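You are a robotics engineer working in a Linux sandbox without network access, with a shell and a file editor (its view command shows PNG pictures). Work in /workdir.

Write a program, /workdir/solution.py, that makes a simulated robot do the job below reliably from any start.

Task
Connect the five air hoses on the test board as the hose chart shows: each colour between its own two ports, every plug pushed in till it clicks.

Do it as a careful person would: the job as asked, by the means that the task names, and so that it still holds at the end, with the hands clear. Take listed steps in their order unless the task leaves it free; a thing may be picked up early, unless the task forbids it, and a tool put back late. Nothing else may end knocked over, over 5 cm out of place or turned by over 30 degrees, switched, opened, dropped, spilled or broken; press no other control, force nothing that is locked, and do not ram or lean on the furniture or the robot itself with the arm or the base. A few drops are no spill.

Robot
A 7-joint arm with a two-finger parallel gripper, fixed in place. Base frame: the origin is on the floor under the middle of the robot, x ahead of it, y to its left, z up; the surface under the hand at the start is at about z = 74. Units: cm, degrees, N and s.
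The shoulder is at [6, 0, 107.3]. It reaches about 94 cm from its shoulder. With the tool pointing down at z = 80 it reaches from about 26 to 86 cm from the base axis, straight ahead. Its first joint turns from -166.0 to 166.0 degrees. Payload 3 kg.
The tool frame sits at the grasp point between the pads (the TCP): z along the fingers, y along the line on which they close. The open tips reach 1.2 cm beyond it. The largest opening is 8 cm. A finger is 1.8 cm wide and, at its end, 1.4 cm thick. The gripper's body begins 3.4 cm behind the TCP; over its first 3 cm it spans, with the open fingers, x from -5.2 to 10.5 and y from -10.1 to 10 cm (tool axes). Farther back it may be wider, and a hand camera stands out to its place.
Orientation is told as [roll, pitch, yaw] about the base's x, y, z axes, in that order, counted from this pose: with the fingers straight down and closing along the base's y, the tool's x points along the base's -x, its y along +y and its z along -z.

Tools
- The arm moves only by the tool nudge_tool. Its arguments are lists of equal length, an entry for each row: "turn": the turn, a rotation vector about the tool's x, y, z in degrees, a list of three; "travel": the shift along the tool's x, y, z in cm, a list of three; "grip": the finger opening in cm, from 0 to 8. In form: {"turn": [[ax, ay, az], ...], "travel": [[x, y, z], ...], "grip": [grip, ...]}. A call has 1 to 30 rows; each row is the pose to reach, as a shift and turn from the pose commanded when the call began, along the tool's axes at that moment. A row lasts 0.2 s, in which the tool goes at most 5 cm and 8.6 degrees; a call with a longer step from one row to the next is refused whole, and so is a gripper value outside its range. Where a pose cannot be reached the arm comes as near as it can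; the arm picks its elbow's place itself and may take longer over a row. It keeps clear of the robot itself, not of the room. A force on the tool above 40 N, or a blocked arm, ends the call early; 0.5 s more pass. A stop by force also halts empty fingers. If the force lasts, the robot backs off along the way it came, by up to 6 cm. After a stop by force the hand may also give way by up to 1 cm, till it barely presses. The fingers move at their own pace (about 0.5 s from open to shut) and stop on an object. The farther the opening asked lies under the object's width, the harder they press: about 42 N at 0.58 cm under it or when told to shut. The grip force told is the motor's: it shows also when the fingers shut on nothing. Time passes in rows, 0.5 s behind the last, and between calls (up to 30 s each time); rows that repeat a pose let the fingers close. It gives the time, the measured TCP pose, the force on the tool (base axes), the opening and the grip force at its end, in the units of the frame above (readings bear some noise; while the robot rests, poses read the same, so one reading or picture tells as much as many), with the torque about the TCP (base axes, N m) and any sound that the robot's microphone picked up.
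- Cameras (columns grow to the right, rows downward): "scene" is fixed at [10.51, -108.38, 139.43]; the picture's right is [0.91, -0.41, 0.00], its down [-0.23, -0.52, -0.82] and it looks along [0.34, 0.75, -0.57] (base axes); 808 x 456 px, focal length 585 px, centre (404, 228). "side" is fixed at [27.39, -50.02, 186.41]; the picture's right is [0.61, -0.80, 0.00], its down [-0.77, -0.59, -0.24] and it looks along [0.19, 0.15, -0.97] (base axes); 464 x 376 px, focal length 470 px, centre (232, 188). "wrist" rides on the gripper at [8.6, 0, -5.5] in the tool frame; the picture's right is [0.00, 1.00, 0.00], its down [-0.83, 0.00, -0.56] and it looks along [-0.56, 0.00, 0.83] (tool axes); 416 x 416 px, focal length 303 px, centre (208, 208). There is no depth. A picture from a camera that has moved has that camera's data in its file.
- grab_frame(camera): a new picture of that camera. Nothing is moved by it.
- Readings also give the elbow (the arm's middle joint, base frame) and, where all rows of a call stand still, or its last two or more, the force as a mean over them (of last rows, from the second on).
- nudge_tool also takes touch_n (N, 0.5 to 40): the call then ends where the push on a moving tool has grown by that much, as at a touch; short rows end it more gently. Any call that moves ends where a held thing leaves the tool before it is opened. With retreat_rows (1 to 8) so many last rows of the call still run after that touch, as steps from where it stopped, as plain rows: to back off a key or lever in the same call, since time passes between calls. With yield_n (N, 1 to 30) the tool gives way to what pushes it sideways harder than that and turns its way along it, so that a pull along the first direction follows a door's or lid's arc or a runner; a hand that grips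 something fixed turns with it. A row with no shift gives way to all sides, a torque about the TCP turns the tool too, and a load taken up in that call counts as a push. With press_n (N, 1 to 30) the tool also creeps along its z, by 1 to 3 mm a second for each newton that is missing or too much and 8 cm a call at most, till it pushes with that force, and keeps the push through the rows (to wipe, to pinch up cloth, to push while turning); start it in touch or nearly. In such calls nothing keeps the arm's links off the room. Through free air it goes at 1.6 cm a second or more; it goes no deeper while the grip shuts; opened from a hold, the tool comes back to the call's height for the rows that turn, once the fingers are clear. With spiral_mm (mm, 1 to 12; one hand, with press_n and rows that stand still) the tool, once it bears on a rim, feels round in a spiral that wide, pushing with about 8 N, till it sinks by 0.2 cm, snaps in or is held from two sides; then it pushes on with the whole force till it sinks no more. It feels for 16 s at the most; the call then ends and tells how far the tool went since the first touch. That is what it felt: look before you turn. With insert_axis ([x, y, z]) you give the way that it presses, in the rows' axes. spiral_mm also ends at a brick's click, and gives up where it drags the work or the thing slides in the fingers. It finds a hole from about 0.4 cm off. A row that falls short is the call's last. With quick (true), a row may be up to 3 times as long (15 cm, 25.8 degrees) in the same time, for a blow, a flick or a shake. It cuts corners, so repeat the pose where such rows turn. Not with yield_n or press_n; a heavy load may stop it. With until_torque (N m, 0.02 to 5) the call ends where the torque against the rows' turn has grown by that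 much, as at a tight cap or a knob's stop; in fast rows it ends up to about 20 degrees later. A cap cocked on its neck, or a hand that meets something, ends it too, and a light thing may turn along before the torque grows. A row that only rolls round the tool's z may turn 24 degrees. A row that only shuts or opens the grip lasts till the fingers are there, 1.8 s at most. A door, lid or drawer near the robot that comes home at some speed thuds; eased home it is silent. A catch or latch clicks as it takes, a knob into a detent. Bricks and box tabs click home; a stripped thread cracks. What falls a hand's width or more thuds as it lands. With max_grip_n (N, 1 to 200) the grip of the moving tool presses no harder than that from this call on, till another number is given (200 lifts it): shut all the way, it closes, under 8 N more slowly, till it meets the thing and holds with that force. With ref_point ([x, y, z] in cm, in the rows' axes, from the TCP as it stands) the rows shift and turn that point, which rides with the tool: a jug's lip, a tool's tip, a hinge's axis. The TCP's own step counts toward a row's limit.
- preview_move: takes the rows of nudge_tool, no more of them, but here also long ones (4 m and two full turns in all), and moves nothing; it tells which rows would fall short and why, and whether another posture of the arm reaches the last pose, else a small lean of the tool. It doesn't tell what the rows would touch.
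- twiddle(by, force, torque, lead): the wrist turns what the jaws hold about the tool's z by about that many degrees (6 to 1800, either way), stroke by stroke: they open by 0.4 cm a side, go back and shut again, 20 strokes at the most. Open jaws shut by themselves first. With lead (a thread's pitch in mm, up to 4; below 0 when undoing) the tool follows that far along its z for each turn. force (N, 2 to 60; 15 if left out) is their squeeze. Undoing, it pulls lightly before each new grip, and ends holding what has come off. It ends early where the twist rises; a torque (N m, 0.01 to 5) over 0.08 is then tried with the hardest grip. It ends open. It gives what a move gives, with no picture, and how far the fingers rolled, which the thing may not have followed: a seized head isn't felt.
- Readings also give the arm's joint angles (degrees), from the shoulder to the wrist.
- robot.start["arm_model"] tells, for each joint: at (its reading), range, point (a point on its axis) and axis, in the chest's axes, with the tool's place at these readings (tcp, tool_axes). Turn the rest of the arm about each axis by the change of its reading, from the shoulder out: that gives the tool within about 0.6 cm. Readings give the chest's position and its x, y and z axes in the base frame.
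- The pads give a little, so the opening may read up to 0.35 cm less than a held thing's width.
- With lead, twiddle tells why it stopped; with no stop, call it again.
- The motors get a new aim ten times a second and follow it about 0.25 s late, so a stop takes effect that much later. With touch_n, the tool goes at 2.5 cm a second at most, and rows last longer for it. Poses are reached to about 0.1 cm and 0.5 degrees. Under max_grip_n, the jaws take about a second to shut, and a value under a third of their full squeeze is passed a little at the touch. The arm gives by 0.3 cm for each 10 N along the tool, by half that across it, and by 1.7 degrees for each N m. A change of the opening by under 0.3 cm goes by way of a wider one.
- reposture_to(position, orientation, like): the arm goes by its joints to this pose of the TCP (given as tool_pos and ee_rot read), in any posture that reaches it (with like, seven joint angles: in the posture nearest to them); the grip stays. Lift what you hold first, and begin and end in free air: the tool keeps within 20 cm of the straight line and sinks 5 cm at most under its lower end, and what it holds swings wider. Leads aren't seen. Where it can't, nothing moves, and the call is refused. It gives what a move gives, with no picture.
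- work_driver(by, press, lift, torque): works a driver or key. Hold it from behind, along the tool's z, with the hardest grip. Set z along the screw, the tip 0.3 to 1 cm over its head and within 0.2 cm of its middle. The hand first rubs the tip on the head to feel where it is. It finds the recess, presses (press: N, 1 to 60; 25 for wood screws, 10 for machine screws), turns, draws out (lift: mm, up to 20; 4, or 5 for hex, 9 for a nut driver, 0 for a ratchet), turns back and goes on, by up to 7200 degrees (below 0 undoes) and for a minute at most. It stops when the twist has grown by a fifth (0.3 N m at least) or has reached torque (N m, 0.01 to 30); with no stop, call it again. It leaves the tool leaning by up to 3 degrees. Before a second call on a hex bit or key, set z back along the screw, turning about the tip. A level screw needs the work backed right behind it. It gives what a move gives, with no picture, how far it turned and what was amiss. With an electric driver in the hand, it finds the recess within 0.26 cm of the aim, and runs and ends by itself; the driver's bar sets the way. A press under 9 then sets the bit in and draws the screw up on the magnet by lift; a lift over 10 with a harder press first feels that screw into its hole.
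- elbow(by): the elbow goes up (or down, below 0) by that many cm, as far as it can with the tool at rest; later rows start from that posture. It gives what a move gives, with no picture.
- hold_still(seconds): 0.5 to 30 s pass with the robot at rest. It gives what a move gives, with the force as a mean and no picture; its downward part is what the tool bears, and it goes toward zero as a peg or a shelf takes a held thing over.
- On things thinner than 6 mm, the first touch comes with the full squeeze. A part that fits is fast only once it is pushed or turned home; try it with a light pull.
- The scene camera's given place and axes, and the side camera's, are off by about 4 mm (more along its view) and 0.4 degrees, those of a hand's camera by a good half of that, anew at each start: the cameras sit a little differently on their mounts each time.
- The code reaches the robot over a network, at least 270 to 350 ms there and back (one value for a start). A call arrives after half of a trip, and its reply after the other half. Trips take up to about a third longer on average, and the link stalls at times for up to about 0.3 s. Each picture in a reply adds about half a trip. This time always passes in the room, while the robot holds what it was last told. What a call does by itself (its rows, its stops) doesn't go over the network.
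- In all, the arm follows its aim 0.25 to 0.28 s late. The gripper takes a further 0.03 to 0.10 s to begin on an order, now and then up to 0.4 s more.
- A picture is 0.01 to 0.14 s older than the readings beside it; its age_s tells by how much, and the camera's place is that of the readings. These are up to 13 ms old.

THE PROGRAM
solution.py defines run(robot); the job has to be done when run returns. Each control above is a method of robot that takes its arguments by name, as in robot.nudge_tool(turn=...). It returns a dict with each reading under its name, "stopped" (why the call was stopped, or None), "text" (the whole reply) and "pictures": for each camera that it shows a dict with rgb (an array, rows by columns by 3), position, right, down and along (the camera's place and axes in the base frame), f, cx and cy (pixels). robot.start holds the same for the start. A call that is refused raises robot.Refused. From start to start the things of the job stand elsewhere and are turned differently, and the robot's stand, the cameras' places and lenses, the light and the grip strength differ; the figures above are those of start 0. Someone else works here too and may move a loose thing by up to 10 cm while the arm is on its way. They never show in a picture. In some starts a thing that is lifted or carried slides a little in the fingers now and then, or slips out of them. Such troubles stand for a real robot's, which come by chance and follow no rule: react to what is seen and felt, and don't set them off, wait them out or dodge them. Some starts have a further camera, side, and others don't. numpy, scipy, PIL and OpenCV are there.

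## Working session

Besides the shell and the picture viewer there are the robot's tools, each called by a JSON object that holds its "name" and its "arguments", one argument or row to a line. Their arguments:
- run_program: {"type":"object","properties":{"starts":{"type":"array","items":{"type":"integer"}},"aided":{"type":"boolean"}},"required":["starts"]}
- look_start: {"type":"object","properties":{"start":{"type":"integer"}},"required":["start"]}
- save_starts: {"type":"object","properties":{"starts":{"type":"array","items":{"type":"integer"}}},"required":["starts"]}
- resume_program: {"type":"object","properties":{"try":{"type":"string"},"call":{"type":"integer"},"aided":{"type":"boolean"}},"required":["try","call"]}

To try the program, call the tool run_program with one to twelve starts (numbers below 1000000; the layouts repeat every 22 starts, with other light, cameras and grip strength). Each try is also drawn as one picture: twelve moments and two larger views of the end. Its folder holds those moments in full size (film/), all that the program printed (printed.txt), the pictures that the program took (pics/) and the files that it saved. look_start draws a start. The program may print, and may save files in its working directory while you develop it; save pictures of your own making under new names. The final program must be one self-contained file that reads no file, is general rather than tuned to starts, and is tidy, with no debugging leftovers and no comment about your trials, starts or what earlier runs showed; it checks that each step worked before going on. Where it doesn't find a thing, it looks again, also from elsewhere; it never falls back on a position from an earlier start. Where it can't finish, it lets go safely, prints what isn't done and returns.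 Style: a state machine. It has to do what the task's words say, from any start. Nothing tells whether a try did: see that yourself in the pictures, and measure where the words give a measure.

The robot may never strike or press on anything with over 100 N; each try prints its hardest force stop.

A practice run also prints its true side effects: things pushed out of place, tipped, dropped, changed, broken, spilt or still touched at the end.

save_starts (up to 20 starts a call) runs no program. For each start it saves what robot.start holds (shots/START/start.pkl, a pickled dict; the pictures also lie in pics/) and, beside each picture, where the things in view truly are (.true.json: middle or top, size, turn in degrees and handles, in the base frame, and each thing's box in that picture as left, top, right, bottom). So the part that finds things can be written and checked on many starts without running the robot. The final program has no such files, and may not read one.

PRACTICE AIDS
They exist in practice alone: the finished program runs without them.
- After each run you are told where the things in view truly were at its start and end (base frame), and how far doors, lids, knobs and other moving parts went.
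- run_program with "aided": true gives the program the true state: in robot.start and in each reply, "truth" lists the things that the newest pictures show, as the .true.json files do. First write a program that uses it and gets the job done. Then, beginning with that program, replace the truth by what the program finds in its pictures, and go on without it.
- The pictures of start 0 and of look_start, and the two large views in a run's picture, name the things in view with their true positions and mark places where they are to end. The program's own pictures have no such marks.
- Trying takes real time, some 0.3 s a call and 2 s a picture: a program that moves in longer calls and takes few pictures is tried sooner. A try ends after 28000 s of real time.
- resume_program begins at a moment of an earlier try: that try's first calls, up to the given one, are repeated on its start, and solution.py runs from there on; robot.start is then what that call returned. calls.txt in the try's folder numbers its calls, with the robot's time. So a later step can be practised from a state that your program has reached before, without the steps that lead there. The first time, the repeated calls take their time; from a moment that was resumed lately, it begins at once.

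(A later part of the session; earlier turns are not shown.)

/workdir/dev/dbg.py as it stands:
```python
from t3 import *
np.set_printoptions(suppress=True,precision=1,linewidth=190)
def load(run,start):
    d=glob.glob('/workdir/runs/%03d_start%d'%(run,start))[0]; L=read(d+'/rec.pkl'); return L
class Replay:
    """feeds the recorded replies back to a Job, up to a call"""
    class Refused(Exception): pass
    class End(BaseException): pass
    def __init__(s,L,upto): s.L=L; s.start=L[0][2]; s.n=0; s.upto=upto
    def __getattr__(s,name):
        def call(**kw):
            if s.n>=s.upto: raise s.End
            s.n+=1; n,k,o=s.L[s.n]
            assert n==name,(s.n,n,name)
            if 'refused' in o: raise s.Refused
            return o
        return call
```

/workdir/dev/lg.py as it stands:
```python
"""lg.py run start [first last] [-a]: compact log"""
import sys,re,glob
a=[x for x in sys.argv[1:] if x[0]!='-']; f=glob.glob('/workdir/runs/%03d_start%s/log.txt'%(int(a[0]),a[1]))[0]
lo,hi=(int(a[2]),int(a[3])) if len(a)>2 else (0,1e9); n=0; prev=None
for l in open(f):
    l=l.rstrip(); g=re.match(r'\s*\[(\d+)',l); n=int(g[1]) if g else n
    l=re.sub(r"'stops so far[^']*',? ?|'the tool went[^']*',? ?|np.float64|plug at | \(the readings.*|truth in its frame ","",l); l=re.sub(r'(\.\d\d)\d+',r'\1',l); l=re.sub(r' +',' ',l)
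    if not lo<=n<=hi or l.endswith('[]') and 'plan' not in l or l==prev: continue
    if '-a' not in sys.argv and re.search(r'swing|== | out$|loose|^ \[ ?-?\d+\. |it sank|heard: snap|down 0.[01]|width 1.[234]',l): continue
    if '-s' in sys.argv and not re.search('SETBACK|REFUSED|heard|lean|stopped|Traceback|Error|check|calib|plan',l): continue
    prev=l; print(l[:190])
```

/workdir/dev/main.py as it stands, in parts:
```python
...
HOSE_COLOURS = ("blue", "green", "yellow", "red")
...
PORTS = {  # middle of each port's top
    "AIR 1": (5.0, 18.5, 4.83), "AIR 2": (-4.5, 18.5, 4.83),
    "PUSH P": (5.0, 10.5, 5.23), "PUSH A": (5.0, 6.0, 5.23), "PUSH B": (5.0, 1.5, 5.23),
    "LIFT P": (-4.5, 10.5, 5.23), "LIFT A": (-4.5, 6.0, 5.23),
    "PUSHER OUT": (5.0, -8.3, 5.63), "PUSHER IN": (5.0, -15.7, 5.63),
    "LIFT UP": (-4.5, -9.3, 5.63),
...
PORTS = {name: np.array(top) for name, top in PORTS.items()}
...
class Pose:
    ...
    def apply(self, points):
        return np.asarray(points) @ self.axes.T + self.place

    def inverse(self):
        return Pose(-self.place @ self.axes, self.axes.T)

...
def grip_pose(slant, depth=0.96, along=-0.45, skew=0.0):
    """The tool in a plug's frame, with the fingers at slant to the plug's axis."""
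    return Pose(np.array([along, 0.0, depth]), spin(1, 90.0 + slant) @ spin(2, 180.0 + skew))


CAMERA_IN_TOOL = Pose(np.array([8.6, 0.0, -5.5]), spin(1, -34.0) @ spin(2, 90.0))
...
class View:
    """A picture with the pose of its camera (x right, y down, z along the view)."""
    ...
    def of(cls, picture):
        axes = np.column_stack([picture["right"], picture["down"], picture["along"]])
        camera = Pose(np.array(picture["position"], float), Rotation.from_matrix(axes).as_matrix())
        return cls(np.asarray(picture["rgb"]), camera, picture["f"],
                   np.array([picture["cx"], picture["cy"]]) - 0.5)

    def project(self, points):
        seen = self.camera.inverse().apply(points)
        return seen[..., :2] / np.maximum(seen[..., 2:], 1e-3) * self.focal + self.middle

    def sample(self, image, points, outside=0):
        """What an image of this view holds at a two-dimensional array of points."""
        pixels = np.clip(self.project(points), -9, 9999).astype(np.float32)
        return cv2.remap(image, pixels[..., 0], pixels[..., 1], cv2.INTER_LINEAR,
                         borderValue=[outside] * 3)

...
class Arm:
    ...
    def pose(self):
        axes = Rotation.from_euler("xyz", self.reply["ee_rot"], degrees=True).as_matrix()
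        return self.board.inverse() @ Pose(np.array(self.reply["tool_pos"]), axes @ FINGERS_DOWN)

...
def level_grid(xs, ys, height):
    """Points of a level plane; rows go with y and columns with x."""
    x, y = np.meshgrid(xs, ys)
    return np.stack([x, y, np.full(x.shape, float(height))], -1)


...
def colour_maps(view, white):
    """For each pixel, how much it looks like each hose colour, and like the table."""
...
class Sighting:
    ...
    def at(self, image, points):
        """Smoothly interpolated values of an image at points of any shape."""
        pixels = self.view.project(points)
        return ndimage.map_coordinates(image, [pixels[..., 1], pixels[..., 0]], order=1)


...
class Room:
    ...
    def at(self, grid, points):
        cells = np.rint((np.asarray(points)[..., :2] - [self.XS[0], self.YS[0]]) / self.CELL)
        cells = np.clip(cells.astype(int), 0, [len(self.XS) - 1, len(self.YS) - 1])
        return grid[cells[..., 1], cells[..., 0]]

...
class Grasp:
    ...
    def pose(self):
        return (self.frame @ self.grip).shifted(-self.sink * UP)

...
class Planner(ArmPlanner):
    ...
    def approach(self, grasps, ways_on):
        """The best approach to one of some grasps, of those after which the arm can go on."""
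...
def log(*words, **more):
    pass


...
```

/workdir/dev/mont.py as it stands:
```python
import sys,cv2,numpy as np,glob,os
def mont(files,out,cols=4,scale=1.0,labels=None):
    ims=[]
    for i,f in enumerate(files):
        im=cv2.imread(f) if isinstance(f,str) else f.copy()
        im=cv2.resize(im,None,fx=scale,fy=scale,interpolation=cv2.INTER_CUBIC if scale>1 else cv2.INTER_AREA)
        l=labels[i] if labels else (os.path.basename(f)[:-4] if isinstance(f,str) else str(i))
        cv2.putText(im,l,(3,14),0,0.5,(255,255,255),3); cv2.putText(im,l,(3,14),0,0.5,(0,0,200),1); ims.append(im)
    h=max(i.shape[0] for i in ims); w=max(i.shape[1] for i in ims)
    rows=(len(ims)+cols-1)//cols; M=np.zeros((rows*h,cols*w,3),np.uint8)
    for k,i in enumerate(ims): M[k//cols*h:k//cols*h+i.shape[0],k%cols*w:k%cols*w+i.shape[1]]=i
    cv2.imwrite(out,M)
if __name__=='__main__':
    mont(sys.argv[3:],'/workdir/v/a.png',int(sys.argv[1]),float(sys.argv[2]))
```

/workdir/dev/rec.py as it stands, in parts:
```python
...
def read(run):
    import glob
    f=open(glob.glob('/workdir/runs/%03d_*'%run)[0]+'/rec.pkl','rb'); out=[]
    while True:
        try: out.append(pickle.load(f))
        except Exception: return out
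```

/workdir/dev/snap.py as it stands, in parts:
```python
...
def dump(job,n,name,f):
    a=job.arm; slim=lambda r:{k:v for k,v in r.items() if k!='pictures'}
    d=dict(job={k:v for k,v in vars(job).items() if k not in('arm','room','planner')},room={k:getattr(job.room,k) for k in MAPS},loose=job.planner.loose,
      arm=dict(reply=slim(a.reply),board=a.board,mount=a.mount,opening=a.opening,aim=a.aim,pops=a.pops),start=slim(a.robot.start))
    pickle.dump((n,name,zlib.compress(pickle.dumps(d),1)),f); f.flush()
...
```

```bash
cd /workdir/dev && export OMP_NUM_THREADS=1; python3 lg.py 19 1 300 440 | cut -c1-170 | grep -v "held\|stands\|close\|grasp" | head -40; echo; python3 lg.py 19 9 330 620 | grep -v "held\|stands" | cut -c1-170 | head -60
```

```text
[311] pushed [ 0.06 -0.34 1.23] False [ 0.2 -0.1 7.3] 662.3
[312] again [ 0.14 -0.3 1.17] False [-4.5 -0.6 19. ] 664.8
[316] pushed [ 0.23 -0.1 1.21] False [-0.4 0.2 6.3] 674.4
[317] again [ 0.47 -0.01 1. ] False [-1.2 0.5 14. ] 676.1
[319] SETBACK the hose left the fingers
[337] plan [] None []
[358] plan [] None []
[359] SETBACK found no red plug that the hand can get at
[377] plan [] None []
[398] plan [] None []
[399] SETBACK found no red plug that the hand can get at
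[408] plan ['yellow [ 0.8 -42.9 1. ]'] ('yellow [ 0.8 -42.9 1. ]', (-11.1), (0.0)) []
[422] pushed [-0.18 0.04 1.69] False [-0.9 0.2 7.1] 847.6
[423] again [-0.01 0.07 1.23] True [-0.9 0. 16.7] 850.1
[435] check [('PUSHER IN', (1.2), 0.93), ('LIFT UP', (1.18), 0.91), ('LIFT P', (1.08), 0.82), ('AIR 2', (1.21), 0.88), ('LIFT A', (1.2), 0.9), ('PUSHER OUT', (1.2), 0.91)

[330] pushed [-0.09 0.12 1.17] True [-1. -0.3 5.4] 676.4
[342] plan ['blue [12.4 32.3 0.6]'] ('blue [12.4 32.3 0.6]', (-5.7), (5.0)) ['blue [21.4 30. 0.6]']
[347] close [12.47 32.28 0.64] 34.1 3.9 0.92 0.0 | [-0.04 0.1 0.08]
[347] grasp 5.0 0.0 0 90.0 [0. 0. 0.75] [ 0. -1. 0.] 3.2
[361] plan ['blue [13.5 32.2 0.6]'] ('blue [13.5 32.2 0.6]', (-5.7), (5.0)) ['blue [21.4 30. 0.6]']
[366] close [13.59 32.15 0.83] 38.6 13.1 0.91 0.0 | [-0.04 0.08 0.1 ]
[366] grasp 3.33 0.0 0 75.0 [-0.45 0. 0.9 ] [ 0. -1. 0.] 3.2
[380] plan ['blue [12.3 31.7 0.6]'] ('blue [12.3 31.7 0.6]', (-5.7), (5.0)) ['blue [21.4 30. 0.6]']
[385] close [12.33 31.67 0.82] 38.8 12.7 0.91 0.0 | [-0.01 0.02 0.12]
[385] grasp 3.33 0.0 0 75.0 [-0.45 0. 0.9 ] [ 0. -1. 0.] 3.2
[399] plan ['blue [12.3 31.3 0.6]'] ('blue [12.3 31.3 0.6]', (-5.7), (5.0)) ['blue [21.4 30. 0.6]']
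[404] close [12.35 31.29 0.83] 37.1 12.5 0.91 0.0 | [-0.06 0.11 0.09]
[404] grasp 3.33 0.0 0 75.0 [-0.45 0. 0.9 ] [ 0. -1. 0.] 3.2
[418] plan ['blue [12.2 31.1 0.6]'] None []
[433] plan ['blue [12.2 31.1 0.9]'] ('blue [12.2 31.1 0.9]', (5.4), (8.33)) []
[438] close [12.23 31.09 0.89] 36.6 15.2 0.96 0.0 | [-0.01 -0.03 0.05]
[439] SETBACK cannot get at the blue [12.2 31.1 0.9]
[448] plan ['blue [12.2 31.1 0.6]'] None []
[463] plan ['blue [12.2 31.1 0.9]'] ('blue [12.2 31.1 0.9]', (5.2), (8.33)) []
[468] close [12.25 31.13 0.97] 36.5 15.2 0.96 0.0 | [-0.03 -0.05 -0.03]
[469] SETBACK cannot get at the blue [12.2 31.1 1. ]
[478] plan ['blue [12.2 31.1 0.6]'] None []
[493] plan ['blue [12.2 31.1 0.9]'] None []
[514] plan ['blue [12.2 31.1 0.8]'] None []
[515] SETBACK found no blue plug that the hand can get at
[524] plan ['blue [12.2 31.1 0.9]'] None []
[539] plan ['blue [12.2 31.1 0.9]'] None []
[560] plan ['blue [12.2 31.1 0.8]'] None []
[561] SETBACK found no blue plug that the hand can get at
[570] plan ['red [ 4.5 -34.8 1.6]'] ('red [ 4.5 -34.8 1.6]', (-12.4), (0.0)) []
[575] close [ 4.48 -34.88 1.51] -87.3 23.5 0.91 0.0 | [-0.14 -0.04 -0.02]
[575] grasp 0.0 0.32 0 38.0 [-0.45 0. 0.75] [ 0. -1. 0.] 3.2
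[583] pushed [0.59 0.01 1.11] True [-0.4 0. 7.4] 1132.2
[595] plan ['yellow [ 0.3 -43. 1. ]'] ('yellow [ 0.3 -43. 1. ]', (-10.8), (0.0)) []
[600] close [ 0.27 -43.05 0.92] -90.8 15.2 0.96 0.0 | [-0.06 -0.01 0.11]
[600] grasp 0.0 0.0 0 38.0 [-0.45 0. 0.75] [ 0. -1. 0.] 3.2
[609] pushed [-0.04 0.03 1.48] False [-0.5 0.2 7.7] 1185.1
[610] again [0.12 0.03 1.16] True [-1.6 -0.1 17.6] 1187.6
```

```bash
cd /workdir/dev && export OMP_NUM_THREADS=1; python3 lg.py 19 1 296 320 -a | cut -c1-170 | grep -v swing; cat > pic.py <<'E'
"""pic.py run start call.. : montage of the pictures of these calls (scene ones cropped round the board)"""
import sys,dbg,snap
from main import *
from mont import mont
def pics(run,start,calls,cols=4,scale=1.0,at=(3,0,5),half=110):
    L=dbg.load(run,start); B=snap.load(run,start,calls[0]).arm.board; ims=[]
    for c in calls:
        while not L[c][2].get('pictures'): c+=1
        (k,p),=list(L[c][2]['pictures'].items())[:1]; v=View.of(p); im=v.rgb[...,::-1]
        if k=='scene':
            q=np.clip(v.project(B.apply(at)).astype(int),half,[808-half,456-half]); im=cv2.resize(im[q[1]-half:q[1]+half,q[0]-half:q[0]+half],(416,416),interpolation=cv2.INTER_CUBIC)
        ims.append(im)
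    mont(ims,'../v/a.png',cols,scale,[str(c) for c in calls])
if __name__=='__main__':
    a=list(map(int,sys.argv[1:])); pics(a[0],a[1],a[2:])
E
python3 pic.py 19 1 306 309 314 319; python3 - <<'E'
import dbg,snap
from main import *
np.set_printoptions(suppress=True,precision=2,linewidth=200)
L=dbg.load(19,1); J=snap.load(19,1,310)
for c in range(308,320):
    n,kw,o=L[c]
    for t in o.get('truth',[]):
        if t['name']=='red hose plug':
            p=J.arm.board.inverse().apply(t['centre'])-PORTS['PUSH A']
            if np.linalg.norm(p)<6: print(c,p,o.get('gripper_width'),o.get('moment'))
E
```

```text
[298] loose ['y [ 0.9 -43.3 1. ] -89 17 0.95', 'r [ 11.5 -35.3 0.9] -68 12 0.96']
[298] plan ['red [ 11.5 -35.3 0.9]'] ('red [ 11.5 -35.3 0.9]', (-5.3), (0.0)) []
[298] == inspect 628.9 PUSH A
[303] close [ 11.48 -35.36 0.82] -69.3 11.4 0.96 0.0 | [-0.11 0.03 0.11]
[303] grasp 1.66 0.0 0 38.0 [-0.45 0. 0.96] [ 0. -1. 0.] 3.2
[303] == take 638.3 PUSH A
[305] down 0.06 [0.6 0.1 0.3]
[306] width 1.31 36.9
[307] held [-0.33 -0.02 0.06] 0.2 1.3 -0.31 0.97 1.31 | [-0.34 0. -0.15]
[307] == carry 645.2 PUSH A
[308] == push 652.5 PUSH A
[309] held [ 0.06 -0. -0.42] 1.1 0.0 -1.97 0.97 1.16 | [-0.02 -0.04 -0.82]
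 [311 nudge_tool t=662.3] ['stopped in row 3: it sank and bears again, or is held from two sides; the commanded pose is now the measured one']
[311] pushed [ 0.06 -0.34 1.23] False [ 0.2 -0.1 7.3] 662.3
[312] again [ 0.14 -0.3 1.17] False [-4.5 -0.6 19. ] 664.8
[314] held [-0.02 -0. -0.13] -0.1 2.4 -2.48 0.97 1.16 | [-0.22 -0.01 -0.74]
 [316 nudge_tool t=674.4] ['stopped in row 3: it sank and bears again, or is held from two sides; the commanded pose is now the measured one']
[316] pushed [ 0.23 -0.1 1.21] False [-0.4 0.2 6.3] 674.4
 [317 nudge_tool t=676.1] ['stopped in row 5: the held thing left the tool; the commanded pose is now the measured one']
[317] again [ 0.47 -0.01 1. ] False [-1.2 0.5 14. ] 676.1
[319] SETBACK the hose left the fingers
[319] == withdraw 678.2 PUSH A
308 [-0.69 -0.06  2.9 ] 1.16 [-0.04, 0.0, 0.01]
309 [-0.69 -0.06  2.9 ] None None
310 [-0.76  0.01  2.8 ] 1.16 [0.0, 0.02, 0.03]
311 [-0.62 -0.27  1.3 ] 1.16 [-0.05, 0.0, 0.01]
312 [-0.55 -0.34  1.3 ] 1.16 [-0.26, 0.24, 0.01]
313 [-0.76 -0.41  3.4 ] 1.16 [0.0, 0.0, 0.02]
314 [-0.76 -0.41  3.4 ] None None
315 [-0.12 -0.06  2.9 ] 1.16 [0.0, 0.01, 0.01]
316 [-0.48 -0.13  1.3 ] 1.16 [-0.03, -0.02, 0.03]
317 [-3.87 -1.97 -2.4 ] 0.0 [0.0, -0.02, -0.01]
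318 [-2.53 -1.47 -2.3 ] 0.0 [-0.02, -0.02, 0.01]
319 [-2.53 -1.47 -2.3 ] None None
```

View /workdir/v/a.png

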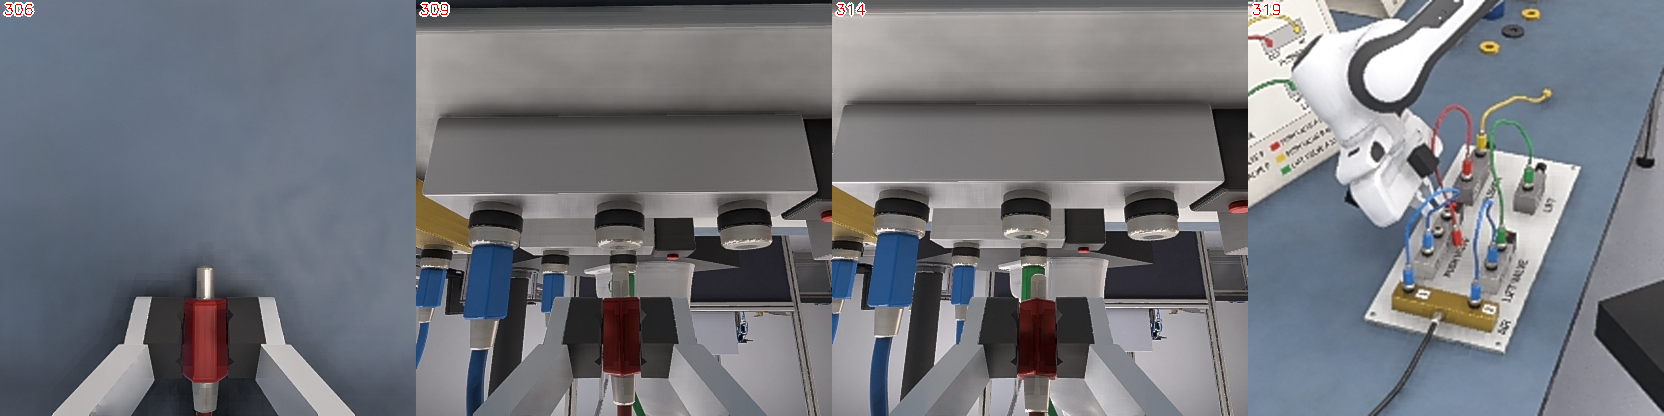

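```bash
cd /workdir/dev && export OMP_NUM_THREADS=1; cat > heldset.py <<'E'
import dbg,snap,glob,re,pickle,sys
from main import *
out=[]
for d in sorted(sum([glob.glob('/workdir/runs/%03d_start*'%int(r)) for r in sys.argv[1:]],[])):
    run,s=map(int,re.findall(r'(\d+)_start(\d+)',d)[0]); L=dbg.load(run,s)
    for l in open(d+'/log.txt'):
        m=re.match(r'\[(\d+)\]\s+held',l)
        if not m: continue
        c=int(m[1]); J=snap.load(run,s,c-1); first=J.at[1]=='take'; g=(J.approach.grasp if first else J.held).grip
        slant=np.degrees(np.arccos(g.axes[0,2])); a=J.arm; a.reply=[o for n,kw,o in L[:c] if 'tool_pos' in o][-1]
        o=L[c][2]; F=a.pose@grip_pose(slant).inverse(); T=[F.inverse().apply(a.board.inverse().apply(t['centre']))-[.1,0,0] for t in o.get('truth',[]) if t['name']==J.step.colour+' hose plug']
        if not T: continue
        v=View.of(o['pictures']['wrist']); v=replace(v,camera=grip_pose(slant)@CAMERA_IN_TOOL@a.mount)
        out.append(dict(id=(run,s,c),first=first,slant=slant,view=v,white=J.white,colour=J.step.colour,width=a.width,truth=min(T,key=np.linalg.norm),mount=a.mount))
pickle.dump(out,open('held.pkl','wb')); print(len(out))
E
python3 heldset.py 17 19; cat > t20.py <<'E'
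import pickle
from main import *
from mont import mont
D=pickle.load(open('held.pkl','rb')); np.set_printoptions(suppress=True,precision=2,linewidth=200)
T=np.array([d['truth'] for d in D]); print(T.mean(0),T.std(0)); print(np.sort(T[:,2])[[0,1,2,3,4,5,6,7,8,9,10,11,12,-8,-7,-6,-5,-4,-3,-2,-1]])
ims=[];lab=[]
for k in list(np.argsort(T[:,2])[[0,2,4,6,-1,-3]])+list(range(3,len(D),19))[:10]:
    d=D[k]; ims.append(d['view'].rgb[245:,165:251,::-1]); lab.append('%d %.2f %.2f'%(d['slant'],*d['truth'][[0,2]]))
mont(ims,'../v/a.png',8,2.4,lab)
E
python3 t20.py
```

```text
268
[-0.05 -0.    0.02] [0.17 0.03 0.14]
[-0.82 -0.74 -0.47 -0.45 -0.44 -0.39 -0.34 -0.31 -0.29 -0.24 -0.21 -0.19 -0.19  0.23  0.23  0.25  0.25  0.26  0.31  0.34  0.37]
```

View /workdir/v/a.png

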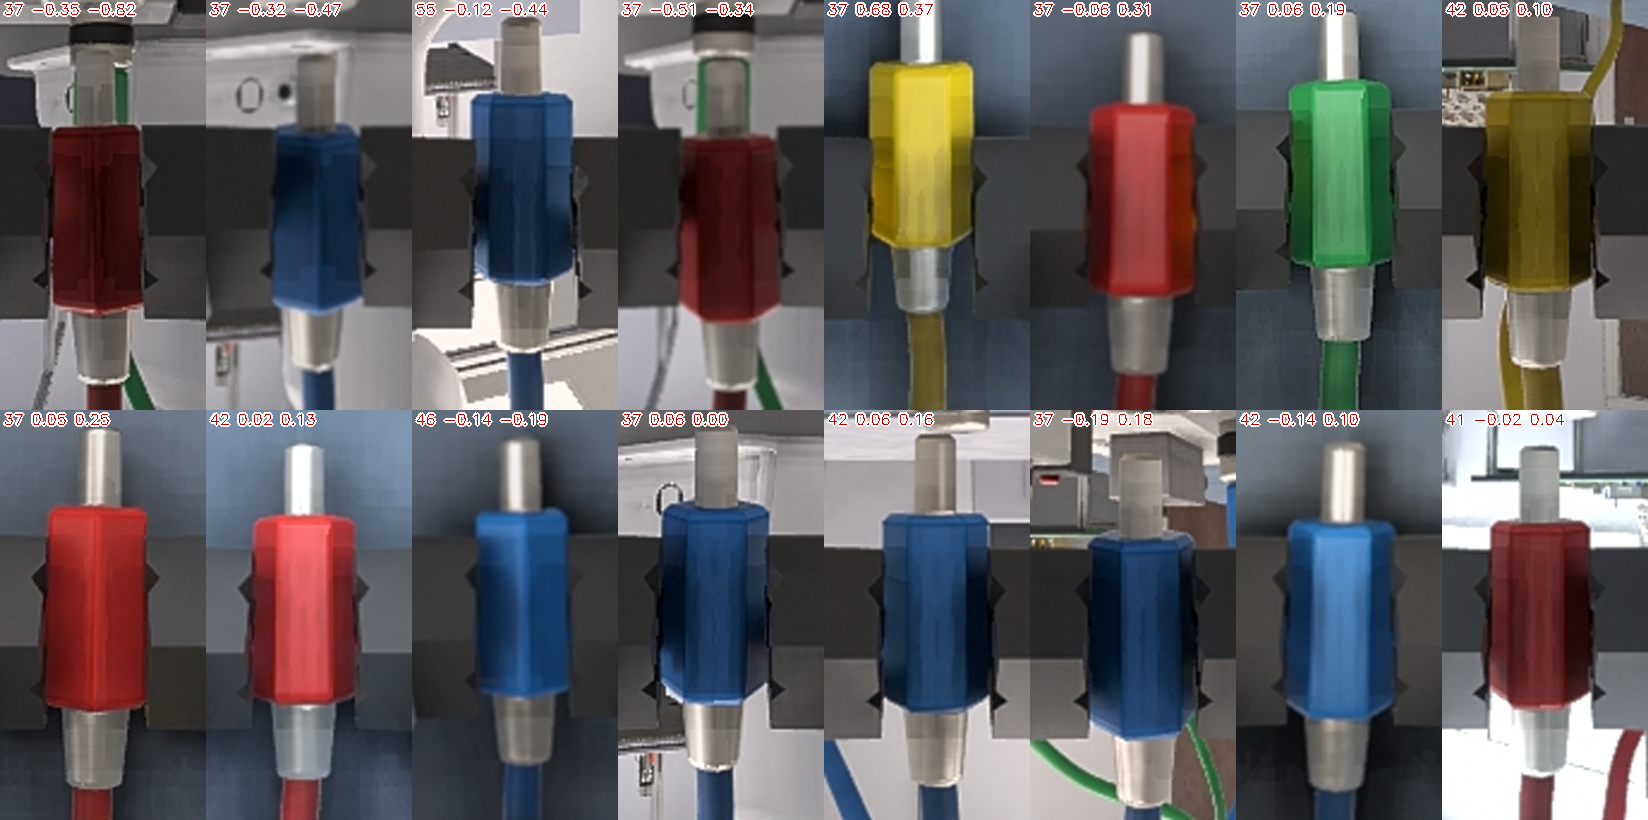

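```bash
cd /workdir/dev && export OMP_NUM_THREADS=1; cat > t20.py <<'E'
import pickle
from main import *
D=pickle.load(open('held.pkl','rb')); np.set_printoptions(suppress=True,precision=2,linewidth=200)
xs=np.arange(-3.8,2.8,0.02)
def edges(d):
    v=d['view']; P=level_grid(xs,np.arange(-.16,.17,.04),0.0)
    rgb=v.sample((v.rgb/d['white']).astype('f4'),P).mean(0)
    # saturation profile, in the plug's own hue
    c=colour_maps(v,d['white'])[d['colour']]; on=v.sample(c,P).mean(0)>0.5
    lab,n=ndimage.label(on); runs=[(s[0].start,s[0].stop) for s in ndimage.find_objects(lab)]
    body=max(runs,key=lambda r:min(r[1],np.searchsorted(xs,1.5))-max(r[0],np.searchsorted(xs,-1.5)))
    hose=[r for r in runs if r[1]<body[0]-20]
    out=[]
    for k,sgn in ((body[1],1),(body[0],-1),(hose[-1][1] if hose else None,1)):
        if k is None or k<14 or k>len(xs)-14: out.append(np.nan); continue
        seg=rgb[k-13:k+13]; a,b=seg[:5].mean(0),seg[-5:].mean(0)
        t=(seg-a)@(b-a)/((b-a)@(b-a)); out.append(xs[k-13]+0.02*(1-np.clip(t,0,1)).sum())
    return out,[xs[min(body[1],len(xs)-1)],xs[body[0]],xs[hose[-1][1]] if hose else np.nan]
E=[edges(d) for d in D]; T=np.array([d['truth'] for d in D]); C=np.array([d['view'].camera.place for d in D])
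def proj(x,z): return C[:,0]+(x-C[:,0])*C[:,2]/(C[:,2]-z)
for name,e in (('rgb',np.array([e[0] for e in E])),('map',np.array([e[1] for e in E]))):
    M=np.column_stack([proj(T[:,0]+x,T[:,2]+z) for x,z in ((1.2,.5),(-1.2,.67),(-2.1,.3))]); R=e-M
    print(name,'nan',np.isnan(e).sum(0),'bias',np.nanmedian(R,0),'sd',np.nanstd(R,0))
    for i,j in ((0,1),(0,2)):
        r=(e[:,i]-e[:,j])/(M[:,i]-M[:,j]); err=(1-np.nanmedian(r)/r)*10.5
        print('  depth err from',i,j,np.nanpercentile(err,[0,2,16,50,84,98,100]),' big:',[(T[k,2].round(2),err[k].round(2)) for k in np.argsort(T[:,2])[:8]].__repr__().replace('np.float64',''))
pickle.dump((E,T,C),open('/tmp/e.pkl','wb'))
E
python3 t20.py
```

```text
rgb nan [ 0  0 22] bias [0.02 0.06 0.04] sd [0.07 0.11 0.14]
  depth err from 0 1 [-14.19  -0.48  -0.25  -0.     0.15   0.25   0.31]  big: [((-0.82), (-0.2)), ((-0.74), (-0.39)), ((-0.47), (-0.37)), ((-0.45), (-14.19)), ((-0.44), (0.2)), ((-0.39), (0.04)), ((-0.34), (0.03)), ((-0.31), (-0.21))]
  depth err from 0 2 [-9.22 -0.84 -0.44 -0.    0.15  0.51  2.22]  big: [((-0.82), (0.05)), ((-0.74), (0.46)), ((-0.47), (-0.53)), ((-0.45), (-9.22)), ((-0.44), (0.93)), ((-0.39), (nan)), ((-0.34), (0.2)), ((-0.31), (0.49))]
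map nan [ 0  0 22] bias [-0.    0.06  0.01] sd [0.07 0.12 0.14]
  depth err from 0 1 [-15.09  -0.41  -0.19  -0.     0.18   0.29   0.33]  big: [((-0.82), (-0.03)), ((-0.74), (-0.21)), ((-0.47), (-0.46)), ((-0.45), (-15.09)), ((-0.44), (0.33)), ((-0.39), (0.2)), ((-0.34), (-0.05)), ((-0.31), (0.15))]
  depth err from 0 2 [-9.37 -0.76 -0.42 -0.    0.15  0.58  1.93]  big: [((-0.82), (-0.01)), ((-0.74), (0.3)), ((-0.47), (-0.57)), ((-0.45), (-9.37)), ((-0.44), (1.36)), ((-0.39), (nan)), ((-0.34), (-0.14)), ((-0.31), (0.58))]
```

```bash
cd /workdir/dev && export OMP_NUM_THREADS=1; cat > t21.py <<'E'
import pickle,re
from main import *
D=pickle.load(open('held.pkl','rb')); E,T,C=pickle.load(open('/tmp/e.pkl','rb')); np.set_printoptions(suppress=True,precision=2,linewidth=200)
def proj(x,z): return C[:,0]+(x-C[:,0])*C[:,2]/(C[:,2]-z)
e=np.array([x[0] for x in E]); M=np.column_stack([proj(T[:,0]+x,T[:,2]+z) for x,z in ((1.2,.5),(-1.2,.67),(-2.1,.3))])
first=np.array([d['first'] for d in D]); col=np.array([d['colour'] for d in D])
err=np.column_stack([(1-(M[:,0]-M[:,j])/(e[:,0]-e[:,j]))*10.5 for j in (1,2)]); ok=(abs(err)<3).all(1)
for f in (1,0):
    for c in HOSE_COLOURS:
        m=ok&(first==f)&(col==c); print(f,c,m.sum(),err[m].mean(0),err[m].std(0),'front',(e-M)[m,0].mean().round(2),(e-M)[m,0].std().round(2))
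import matplotlib; matplotlib.use('Agg')
E
python3 t21.py 2>&1 | grep -v "matplotlib\|Traceback\|File"; cat >> t21.py <<'E'
E
sed -i '/matplotlib/d' t21.py; cat >> t21.py <<'E'
print()
for k,d in enumerate(D):
    if d['first']: continue
    run,s,c=d['id']; t=open('../runs/%03d_start%d/log.txt'%(run,s)).read(); t=t[t.index('[%d]   held'%c):]
    p=re.search(r'pushed \[(.*?)\] (\w+)',t); q=re.search(r'(again|let_go|held).*',t[p.end():])
    at=np.array(p[1].split(),float); good=p[2]=='True' or 'True' in q[0]
    if not good or np.linalg.norm(at[:2])>.3 or abs(T[k,2])>.3: print(d['id'],d['colour'][0],round(d['slant']),'truth',T[k,[0,2]],'err',err[k],'at',at,good,d['width'])
E
python3 t21.py | tail -n +10
```

```text
1 blue 48 [-0.03  0.03] [0.08 0.22] front 0.05 0.06
1 green 26 [ 0.01 -0.02] [0.11 0.28] front 0.05 0.06
1 yellow 25 [-0.11 -0.13] [0.13 0.33] front 0.03 0.08
1 red 32 [-0.02  0.1 ] [0.09 0.18] front 0.05 0.06
0 blue 41 [-0.29 -0.01] [0.16 0.52] front 0.01 0.07
0 green 30 [-0.29 -0.26] [0.19 0.3 ] front -0.02 0.06
0 yellow 24 [-0.37 -0.28] [0.18 0.35] front -0.02 0.08
0 red 19 [-0.3  -0.02] [0.16 0.25] front 0.02 0.07
    ^^^^^^^^^^^^^^^^^
(17, 0, 94) y 42 truth [0.17 0.05] err [-0.21 -0.18] at [-0.23 -0.3   1.57] True 1.35
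(17, 1, 315) b 42 truth [-0.1  0.1] err [-0.37 -0.41] at [-0.3   0.38  1.75] False 1.34
(17, 1, 320) b 42 truth [-0.11  0.1 ] err [-0.57 -0.73] at [ 0.51 -0.51  1.41] False 1.21
(17, 1, 325) b 42 truth [-0.12  0.14] err [-0.63 -0.77] at [-0.29  0.36  1.81] False 1.21
(17, 1, 330) b 42 truth [-0.13  0.09] err [-0.57 -0.66] at [-0.22  0.35  1.8 ] False 1.21
(17, 4, 183) b 38 truth [-0.05 -0.09] err [-0.11 -0.23] at [-0.09  0.41  1.04] True 1.36
(17, 4, 209) g 38 truth [-0.13 -0.11] err [-0.16 -0.14] at [0.56 0.05 1.36] True 1.37
(17, 9, 209) g 38 truth [-0.14 -0.02] err [-0.62 -0.86] at [-0.22  0.13  1.73] False 1.37
(17, 9, 214) g 38 truth [-0.15 -0.05] err [-0.58 -0.74] at [ 1.07 -0.16  1.31] False 1.36
(17, 9, 340) b 46 truth [-0.14 -0.19] err [-0.2  0.3] at [-0.01  0.33  1.22] True 1.24
(19, 1, 79) g 42 truth [0.15 0.06] err [-0.3  -0.13] at [0.18 0.84 1.29] False 1.33
(19, 1, 84) g 42 truth [0.06 0.06] err [-0.47 -0.62] at [0.3  0.81 1.32] False 1.21
(19, 1, 89) g 42 truth [0.04 0.08] err [-0.5  -0.65] at [-0.03 -0.39  1.73] False 1.2
(19, 1, 309) r 38 truth [-0.35 -0.82] err [-0.34  0.08] at [ 0.06 -0.34  1.23] False 1.16
(19, 1, 314) r 38 truth [-0.48 -0.74] err [-0.53  0.49] at [ 0.23 -0.1   1.21] False 1.16
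(19, 2, 134) b 38 truth [-0.51  0.07] err [-0.52   nan] at [0.03 0.06 1.76] False 1.24
(19, 2, 139) b 38 truth [-0.54  0.02] err [-0.54   nan] at [ 0.01 -0.01  1.82] False 1.24
(19, 2, 144) b 38 truth [-0.45  0.09] err [-0.58   nan] at [-0.    0.04  1.8 ] False 1.23
(19, 2, 149) b 38 truth [-0.52  0.05] err [-0.56   nan] at [-0.04 -0.03  1.88] False 1.23
(19, 2, 154) b 38 truth [-0.5   0.02] err [-0.53   nan] at [0.07 0.05 1.75] False 1.23
(19, 2, 277) b 55 truth [-0.12 -0.44] err [0.07 0.96] at [-0.65  0.15  1.15] False 1.29
(19, 2, 282) b 55 truth [-0.13 -0.39] err [-0.1  nan] at [0.39 0.12 1.21] True 1.24
(19, 2, 308) g 38 truth [-0.29  0.05] err [-0.35   nan] at [-0.14  0.11  1.76] False 1.39
(19, 3, 361) y 38 truth [-0.23 -0.01] err [-0.74 -0.88] at [-0.1   0.04  1.71] False 1.37
(19, 4, 373) r 38 truth [0.13 0.04] err [-0.37  0.06] at [ 0.43 -0.06  1.23] True 1.26
(19, 4, 399) y 38 truth [0.75 0.34] err [-0.32   nan] at [-0.26  0.07  1.59] True 1.35
(19, 6, 203) b 42 truth [ 0.02 -0.31] err [-0.35  0.52] at [0.51 0.22 1.5 ] True 1.35
(19, 6, 229) g 38 truth [-0.21 -0.01] err [-0.39 -0.39] at [-0.06  0.11  1.72] False 1.33
(19, 6, 362) r 38 truth [-0.2  -0.13] err [-0.61 -0.69] at [0.49 0.1  1.49] True 1.3
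(19, 6, 389) y 38 truth [-0.09  0.05] err [-0.68 -0.82] at [-0.14  0.09  1.8 ] False 1.38
(19, 7, 201) b 38 truth [-0.13 -0.  ] err [-0.47 -0.55] at [-0.1  -0.18  1.8 ] False 1.2
(19, 9, 234) b 38 truth [-0.32 -0.47] err [-0.51 -0.5 ] at [0.27 0.24 1.77] True 1.19
(19, 9, 261) g 38 truth [-0.07 -0.08] err [-0.51 -0.78] at [-0.03  0.    1.69] False 1.34
(19, 9, 581) r 38 truth [-0.51 -0.34] err [-0.1   0.23] at [0.59 0.01 1.11] True 1.32
```

```bash
cd /workdir/dev && export OMP_NUM_THREADS=1; cat > t22.py <<'E'
import pickle,sys
from main import *
from mont import mont
D=pickle.load(open('held.pkl','rb')); ids=[d['id'] for d in D]; ims=[]; lab=[]
for i in [(19,2,134),(19,3,361),(19,6,389),(19,9,261),(17,1,315),(19,6,362)]:
    k=ids.index(i)
    for d in D[k-1:k+1]:
        xs=np.arange(2.7,-3,-.0125); ys=np.arange(-.85,.85,.0125); P=np.transpose(level_grid(xs,ys,0.0),(1,0,2))+[d['truth'][0],0,0]
        if d['view'].project(P[0,0])[0]>d['view'].project(P[0,-1])[0]: P=P[:,::-1]
        ims.append(d['view'].sample(d['view'].rgb,np.ascontiguousarray(P))[...,::-1]); lab.append('%.2f %.2f'%tuple(d['truth'][[0,2]]))
mont(ims,'../v/a.png',12,1,lab)
E
python3 t22.py
```

```text
(no output)
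```

View /workdir/v/a.png

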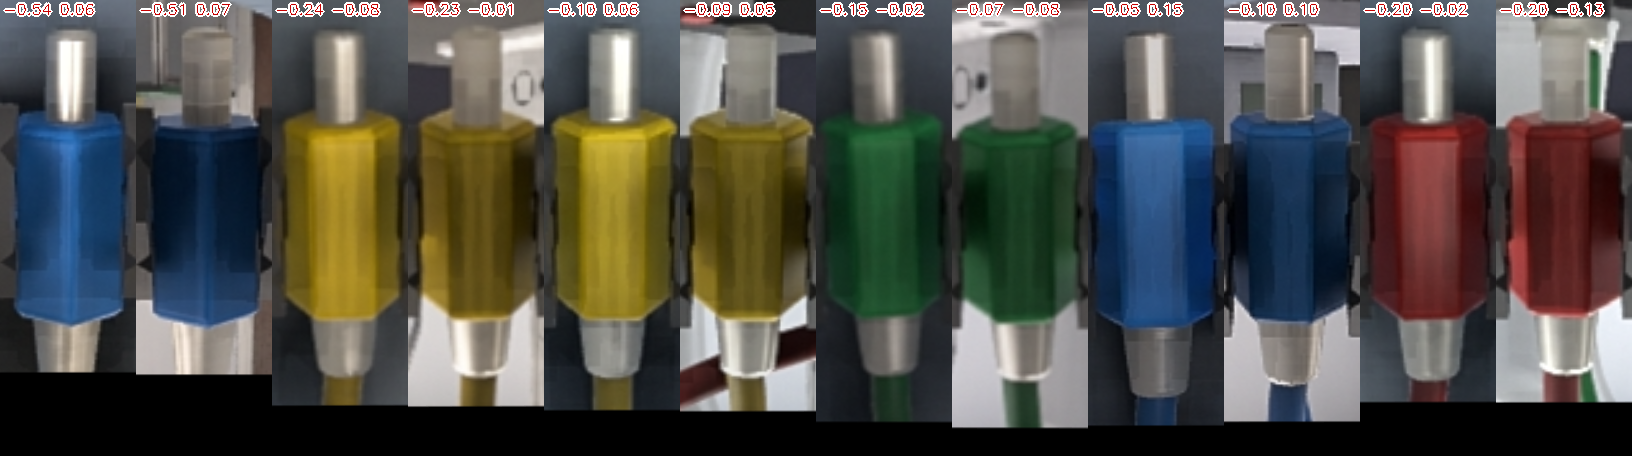

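```bash
cd /workdir/dev && export OMP_NUM_THREADS=1; sed -i "s/out.append(dict(id=(run,s,c),/out.append(dict(id=(run,s,c),pitch=(J.approach.grasp if first else J.held).plug.pitch,z0=(J.approach.grasp if first else J.held).plug.place[2],depth=J.approach.grasp.grip.place[2],/" heldset.py; python3 heldset.py 17 19; cat > t23.py <<'E'
import pickle,re
from main import *
D=pickle.load(open('held.pkl','rb')); np.set_printoptions(suppress=True,precision=2,linewidth=200)
xs=np.arange(-3.8,2.8,0.02)
def edges(d,mode):
    v=d['view']; P=level_grid(xs,np.arange(-.12,.13,.04),0.0)
    c=colour_maps(v,d['white'])[d['colour']]; prof=v.sample(c,P).mean(0); on=prof>0.5
    lab,n=ndimage.label(ndimage.binary_closing(on,iterations=8)); runs=[(s[0].start,s[0].stop) for s in ndimage.find_objects(lab)]
    body=max(runs,key=lambda r:min(xs[r[1]-1],1.5)-max(xs[r[0]],-1.5))
    hose=[r for r in runs if 25<body[0]-r[1]<60]
    rgb=v.sample(((v.rgb/d['white'])**(2.2 if mode in(1,3) else 1)).astype('f4'),P).mean(0); out=[]
    for k in (body[1],hose[-1][1] if hose else None):
        if k is None or k<14 or k>len(xs)-14: out.append(np.nan); continue
        if mode==4: out.append(xs[k]); continue
        seg=rgb[k-13:k+13]
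        if mode in(2,3): seg=seg-seg.mean(1,keepdims=True)
        a,b=seg[:5].mean(0),seg[-5:].mean(0)
        t=(seg-a)@(b-a)/((b-a)@(b-a)); out.append(xs[k-13]+0.02*(1-np.clip(t,0,1)).sum())
    return out
T=np.array([d['truth'] for d in D]); C=np.array([d['view'].camera.place for d in D]); first=np.array([d['first'] for d in D]); flat=np.array([d['pitch']==0 and d['z0']<.7 for d in D])
for mode in range(5):
    e=np.array([edges(d,mode) for d in D]); a=e[:,0]-1.2; w=C[:,2]-.3-C[:,2]*(a-2.1-C[:,0])/(e[:,1]-C[:,0]); err=w-T[:,2]
    print(mode,*['%s along %s tail %s |'%(n,np.nanpercentile((a-T[:,0])[m],[16,50,84]),np.nanpercentile(err[m],[5,16,50,84,95])) for n,m in (('1st',first&flat),('2nd',~first&flat))],'\n    pitched',np.nanpercentile(err[first&~flat],[5,16,50,84,95]),np.nanpercentile(err[~first&~flat],[5,16,50,84,95]),np.isnan(w).sum())
E
python3 t23.py
```

```text
268
0 1st along [0.01 0.05 0.1 ] tail [-0.06 -0.    0.13  0.2   0.27] | 2nd along [-0.04  0.    0.05] tail [-0.65 -0.24 -0.03  0.11  0.2 ] | 
    pitched [-0.81 -0.36 -0.13  0.18  0.35] [-0.85 -0.55 -0.3   0.08  0.44] 16
1 1st along [0.01 0.05 0.1 ] tail [-0.08 -0.02  0.11  0.2   0.25] | 2nd along [-0.03  0.01  0.05] tail [-0.6  -0.22 -0.02  0.13  0.23] | 
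    pitched [-0.82 -0.39 -0.17  0.2   0.33] [-0.79 -0.5  -0.31  0.07  0.45] 16
2 1st along [-0.03  0.02  0.07] tail [-0.15 -0.08  0.08  0.14  0.22] | 2nd along [-0.05 -0.    0.05] tail [-0.58 -0.27  0.01  0.15  0.21] | 
    pitched [-0.87 -0.53 -0.35  0.16  0.36] [-0.78 -0.6  -0.31  0.08  0.46] 16
3 1st along [-0.04  0.01  0.06] tail [-0.24 -0.11  0.02  0.13  0.2 ] | 2nd along [-0.05  0.    0.05] tail [-0.58 -0.29 -0.02  0.13  0.21] | 
    pitched [-1.03 -0.63 -0.46  0.07  0.3 ] [-0.79 -0.62 -0.3   0.08  0.56] 16
4 1st along [-0.03  0.02  0.07] tail [-0.1  -0.04  0.07  0.15  0.22] | 2nd along [-0.05 -0.02  0.04] tail [-0.51 -0.18  0.06  0.23  0.3 ] | 
    pitched [-0.75 -0.41 -0.17  0.15  0.33] [-0.72 -0.55 -0.22  0.13  0.44] 16
```

```bash
cd /workdir/dev && export OMP_NUM_THREADS=1; cat > t24.py <<'E'
import re,glob,sys,numpy as np,collections
out=collections.defaultdict(list)
for d in sorted(sum([glob.glob('/workdir/runs/%03d_start*'%int(r)) for r in sys.argv[1:]],[])):
    step=None; lay={}
    for l in open(d+'/log.txt'):
        m=re.search(r'== \w+ [\d.]+ (.*)',l)
        if m: step=m[1]
        m=re.search(r'lay (\w+) plug at \[(.*?)\] (\S+)',l)
        if m: lay[m[1]]=(step,np.array(m[2].split(),float)[:2].round(),round(float(m[3])))
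        m=re.search(r'close \[(.*?)\] (\S+) (\S+)',l)
        if m and step in('AIR 1','AIR 2','LIFT A','PUSH A','PUSH B'):
            c={'A':'blue'}.get(step[0]) or {'LIFT A':'green','PUSH A':'red','PUSH B':'yellow'}[step]
            if c in lay: s,p,y=lay.pop(c); out[s].append('%s:(%d,%d)%d>(%d,%d)%d/%d'%(d.split('start')[1],*p,y,*np.round(np.array(m[1].split(),float)[:2]),float(m[2]),float(m[3])))
for k,v in out.items(): print(k,' '.join(v))
E
python3 t24.py 17 19; python3 -c "
import pic; pic.pics(19,9,[334,352,371,390],at=(10,26,5),half=75)"
```

```text
LIFT P 0:(15,28)10>(17,29)33/14 1:(15,28)10>(14,27)9/11 4:(15,28)10>(17,27)17/17 9:(15,28)10>(16,29)27/17 1:(15,28)10>(17,26)12/12 2:(15,28)10>(16,26)8/10 3:(15,28)10>(16,27)17/17 4:(15,28)10>(17,26)13/15 5:(15,28)10>(17,26)16/18 6:(15,28)10>(15,28)21/17 7:(15,28)10>(17,25)9/17 9:(15,28)10>(17,29)34/15
LIFT UP 0:(-11,-35)-101>(-11,-36)-101/16 4:(-11,-35)-101>(-14,-35)-111/15 9:(-11,-35)-101>(-8,-36)-113/18 1:(-8,-36)-88>(-6,-37)-99/15 2:(-8,-36)-88>(-10,-37)-95/14 3:(-8,-36)-88>(-6,-36)-87/19 4:(-8,-36)-88>(-10,-36)-96/15 5:(-8,-36)-88>(-5,-37)-80/18 6:(-8,-36)-88>(-8,-35)-74/19 7:(-8,-36)-88>(-7,-37)-85/15 9:(-8,-36)-88>(-5,-37)-111/14
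PUSH P 0:(14,35)31>(5,38)72/14 1:(14,35)31>(14,30)-13/3 4:(14,35)31>(11,37)56/10 9:(14,35)31>(11,36)49/10 1:(14,35)31>(13,36)50/9 2:(14,35)31>(16,33)32/7 3:(14,35)31>(22,24)1/0 4:(14,35)31>(12,33)39/4 5:(16,34)21>(17,32)12/15 6:(14,35)31>(16,31)19/4 7:(14,35)31>(12,35)45/8 9:(14,35)31>(12,32)34/3
PUSHER OUT 0:(7,-35)-46>(12,-31)-42/35 1:(8,-35)-49>(11,-35)-69/11 2:(11,-34)-40>(14,-34)-55/17 3:(6,-35)-58>(5,-35)-91/31 4:(8,-35)-49>(4,-34)-67/31 5:(8,-35)-49>(12,-23)20/24 6:(13,-33)-30>(7,-34)-57/22 7:(8,-35)-49>(6,-34)-65/35 9:(8,-35)-49>(4,-35)-87/23
PUSHER IN 0:(0,-42)-92>(-1,-41)-118/7 1:(0,-42)-92>(-2,-42)-96/16 4:(0,-42)-92>(0,-43)-95/9 9:(0,-42)-92>(-1,-42)-93/18 1:(1,-42)-86>(1,-43)-88/14 2:(-1,-42)-95>(-2,-43)-96/17 3:(1,-42)-86>(-1,-42)-99/17 4:(-1,-42)-95>(5,-42)-69/20 5:(1,-42)-86>(-2,-43)-99/15 6:(1,-42)-86>(2,-43)-78/14 7:(1,-42)-86>(-3,-42)-105/18 9:(1,-42)-86>(0,-43)-90/15
```

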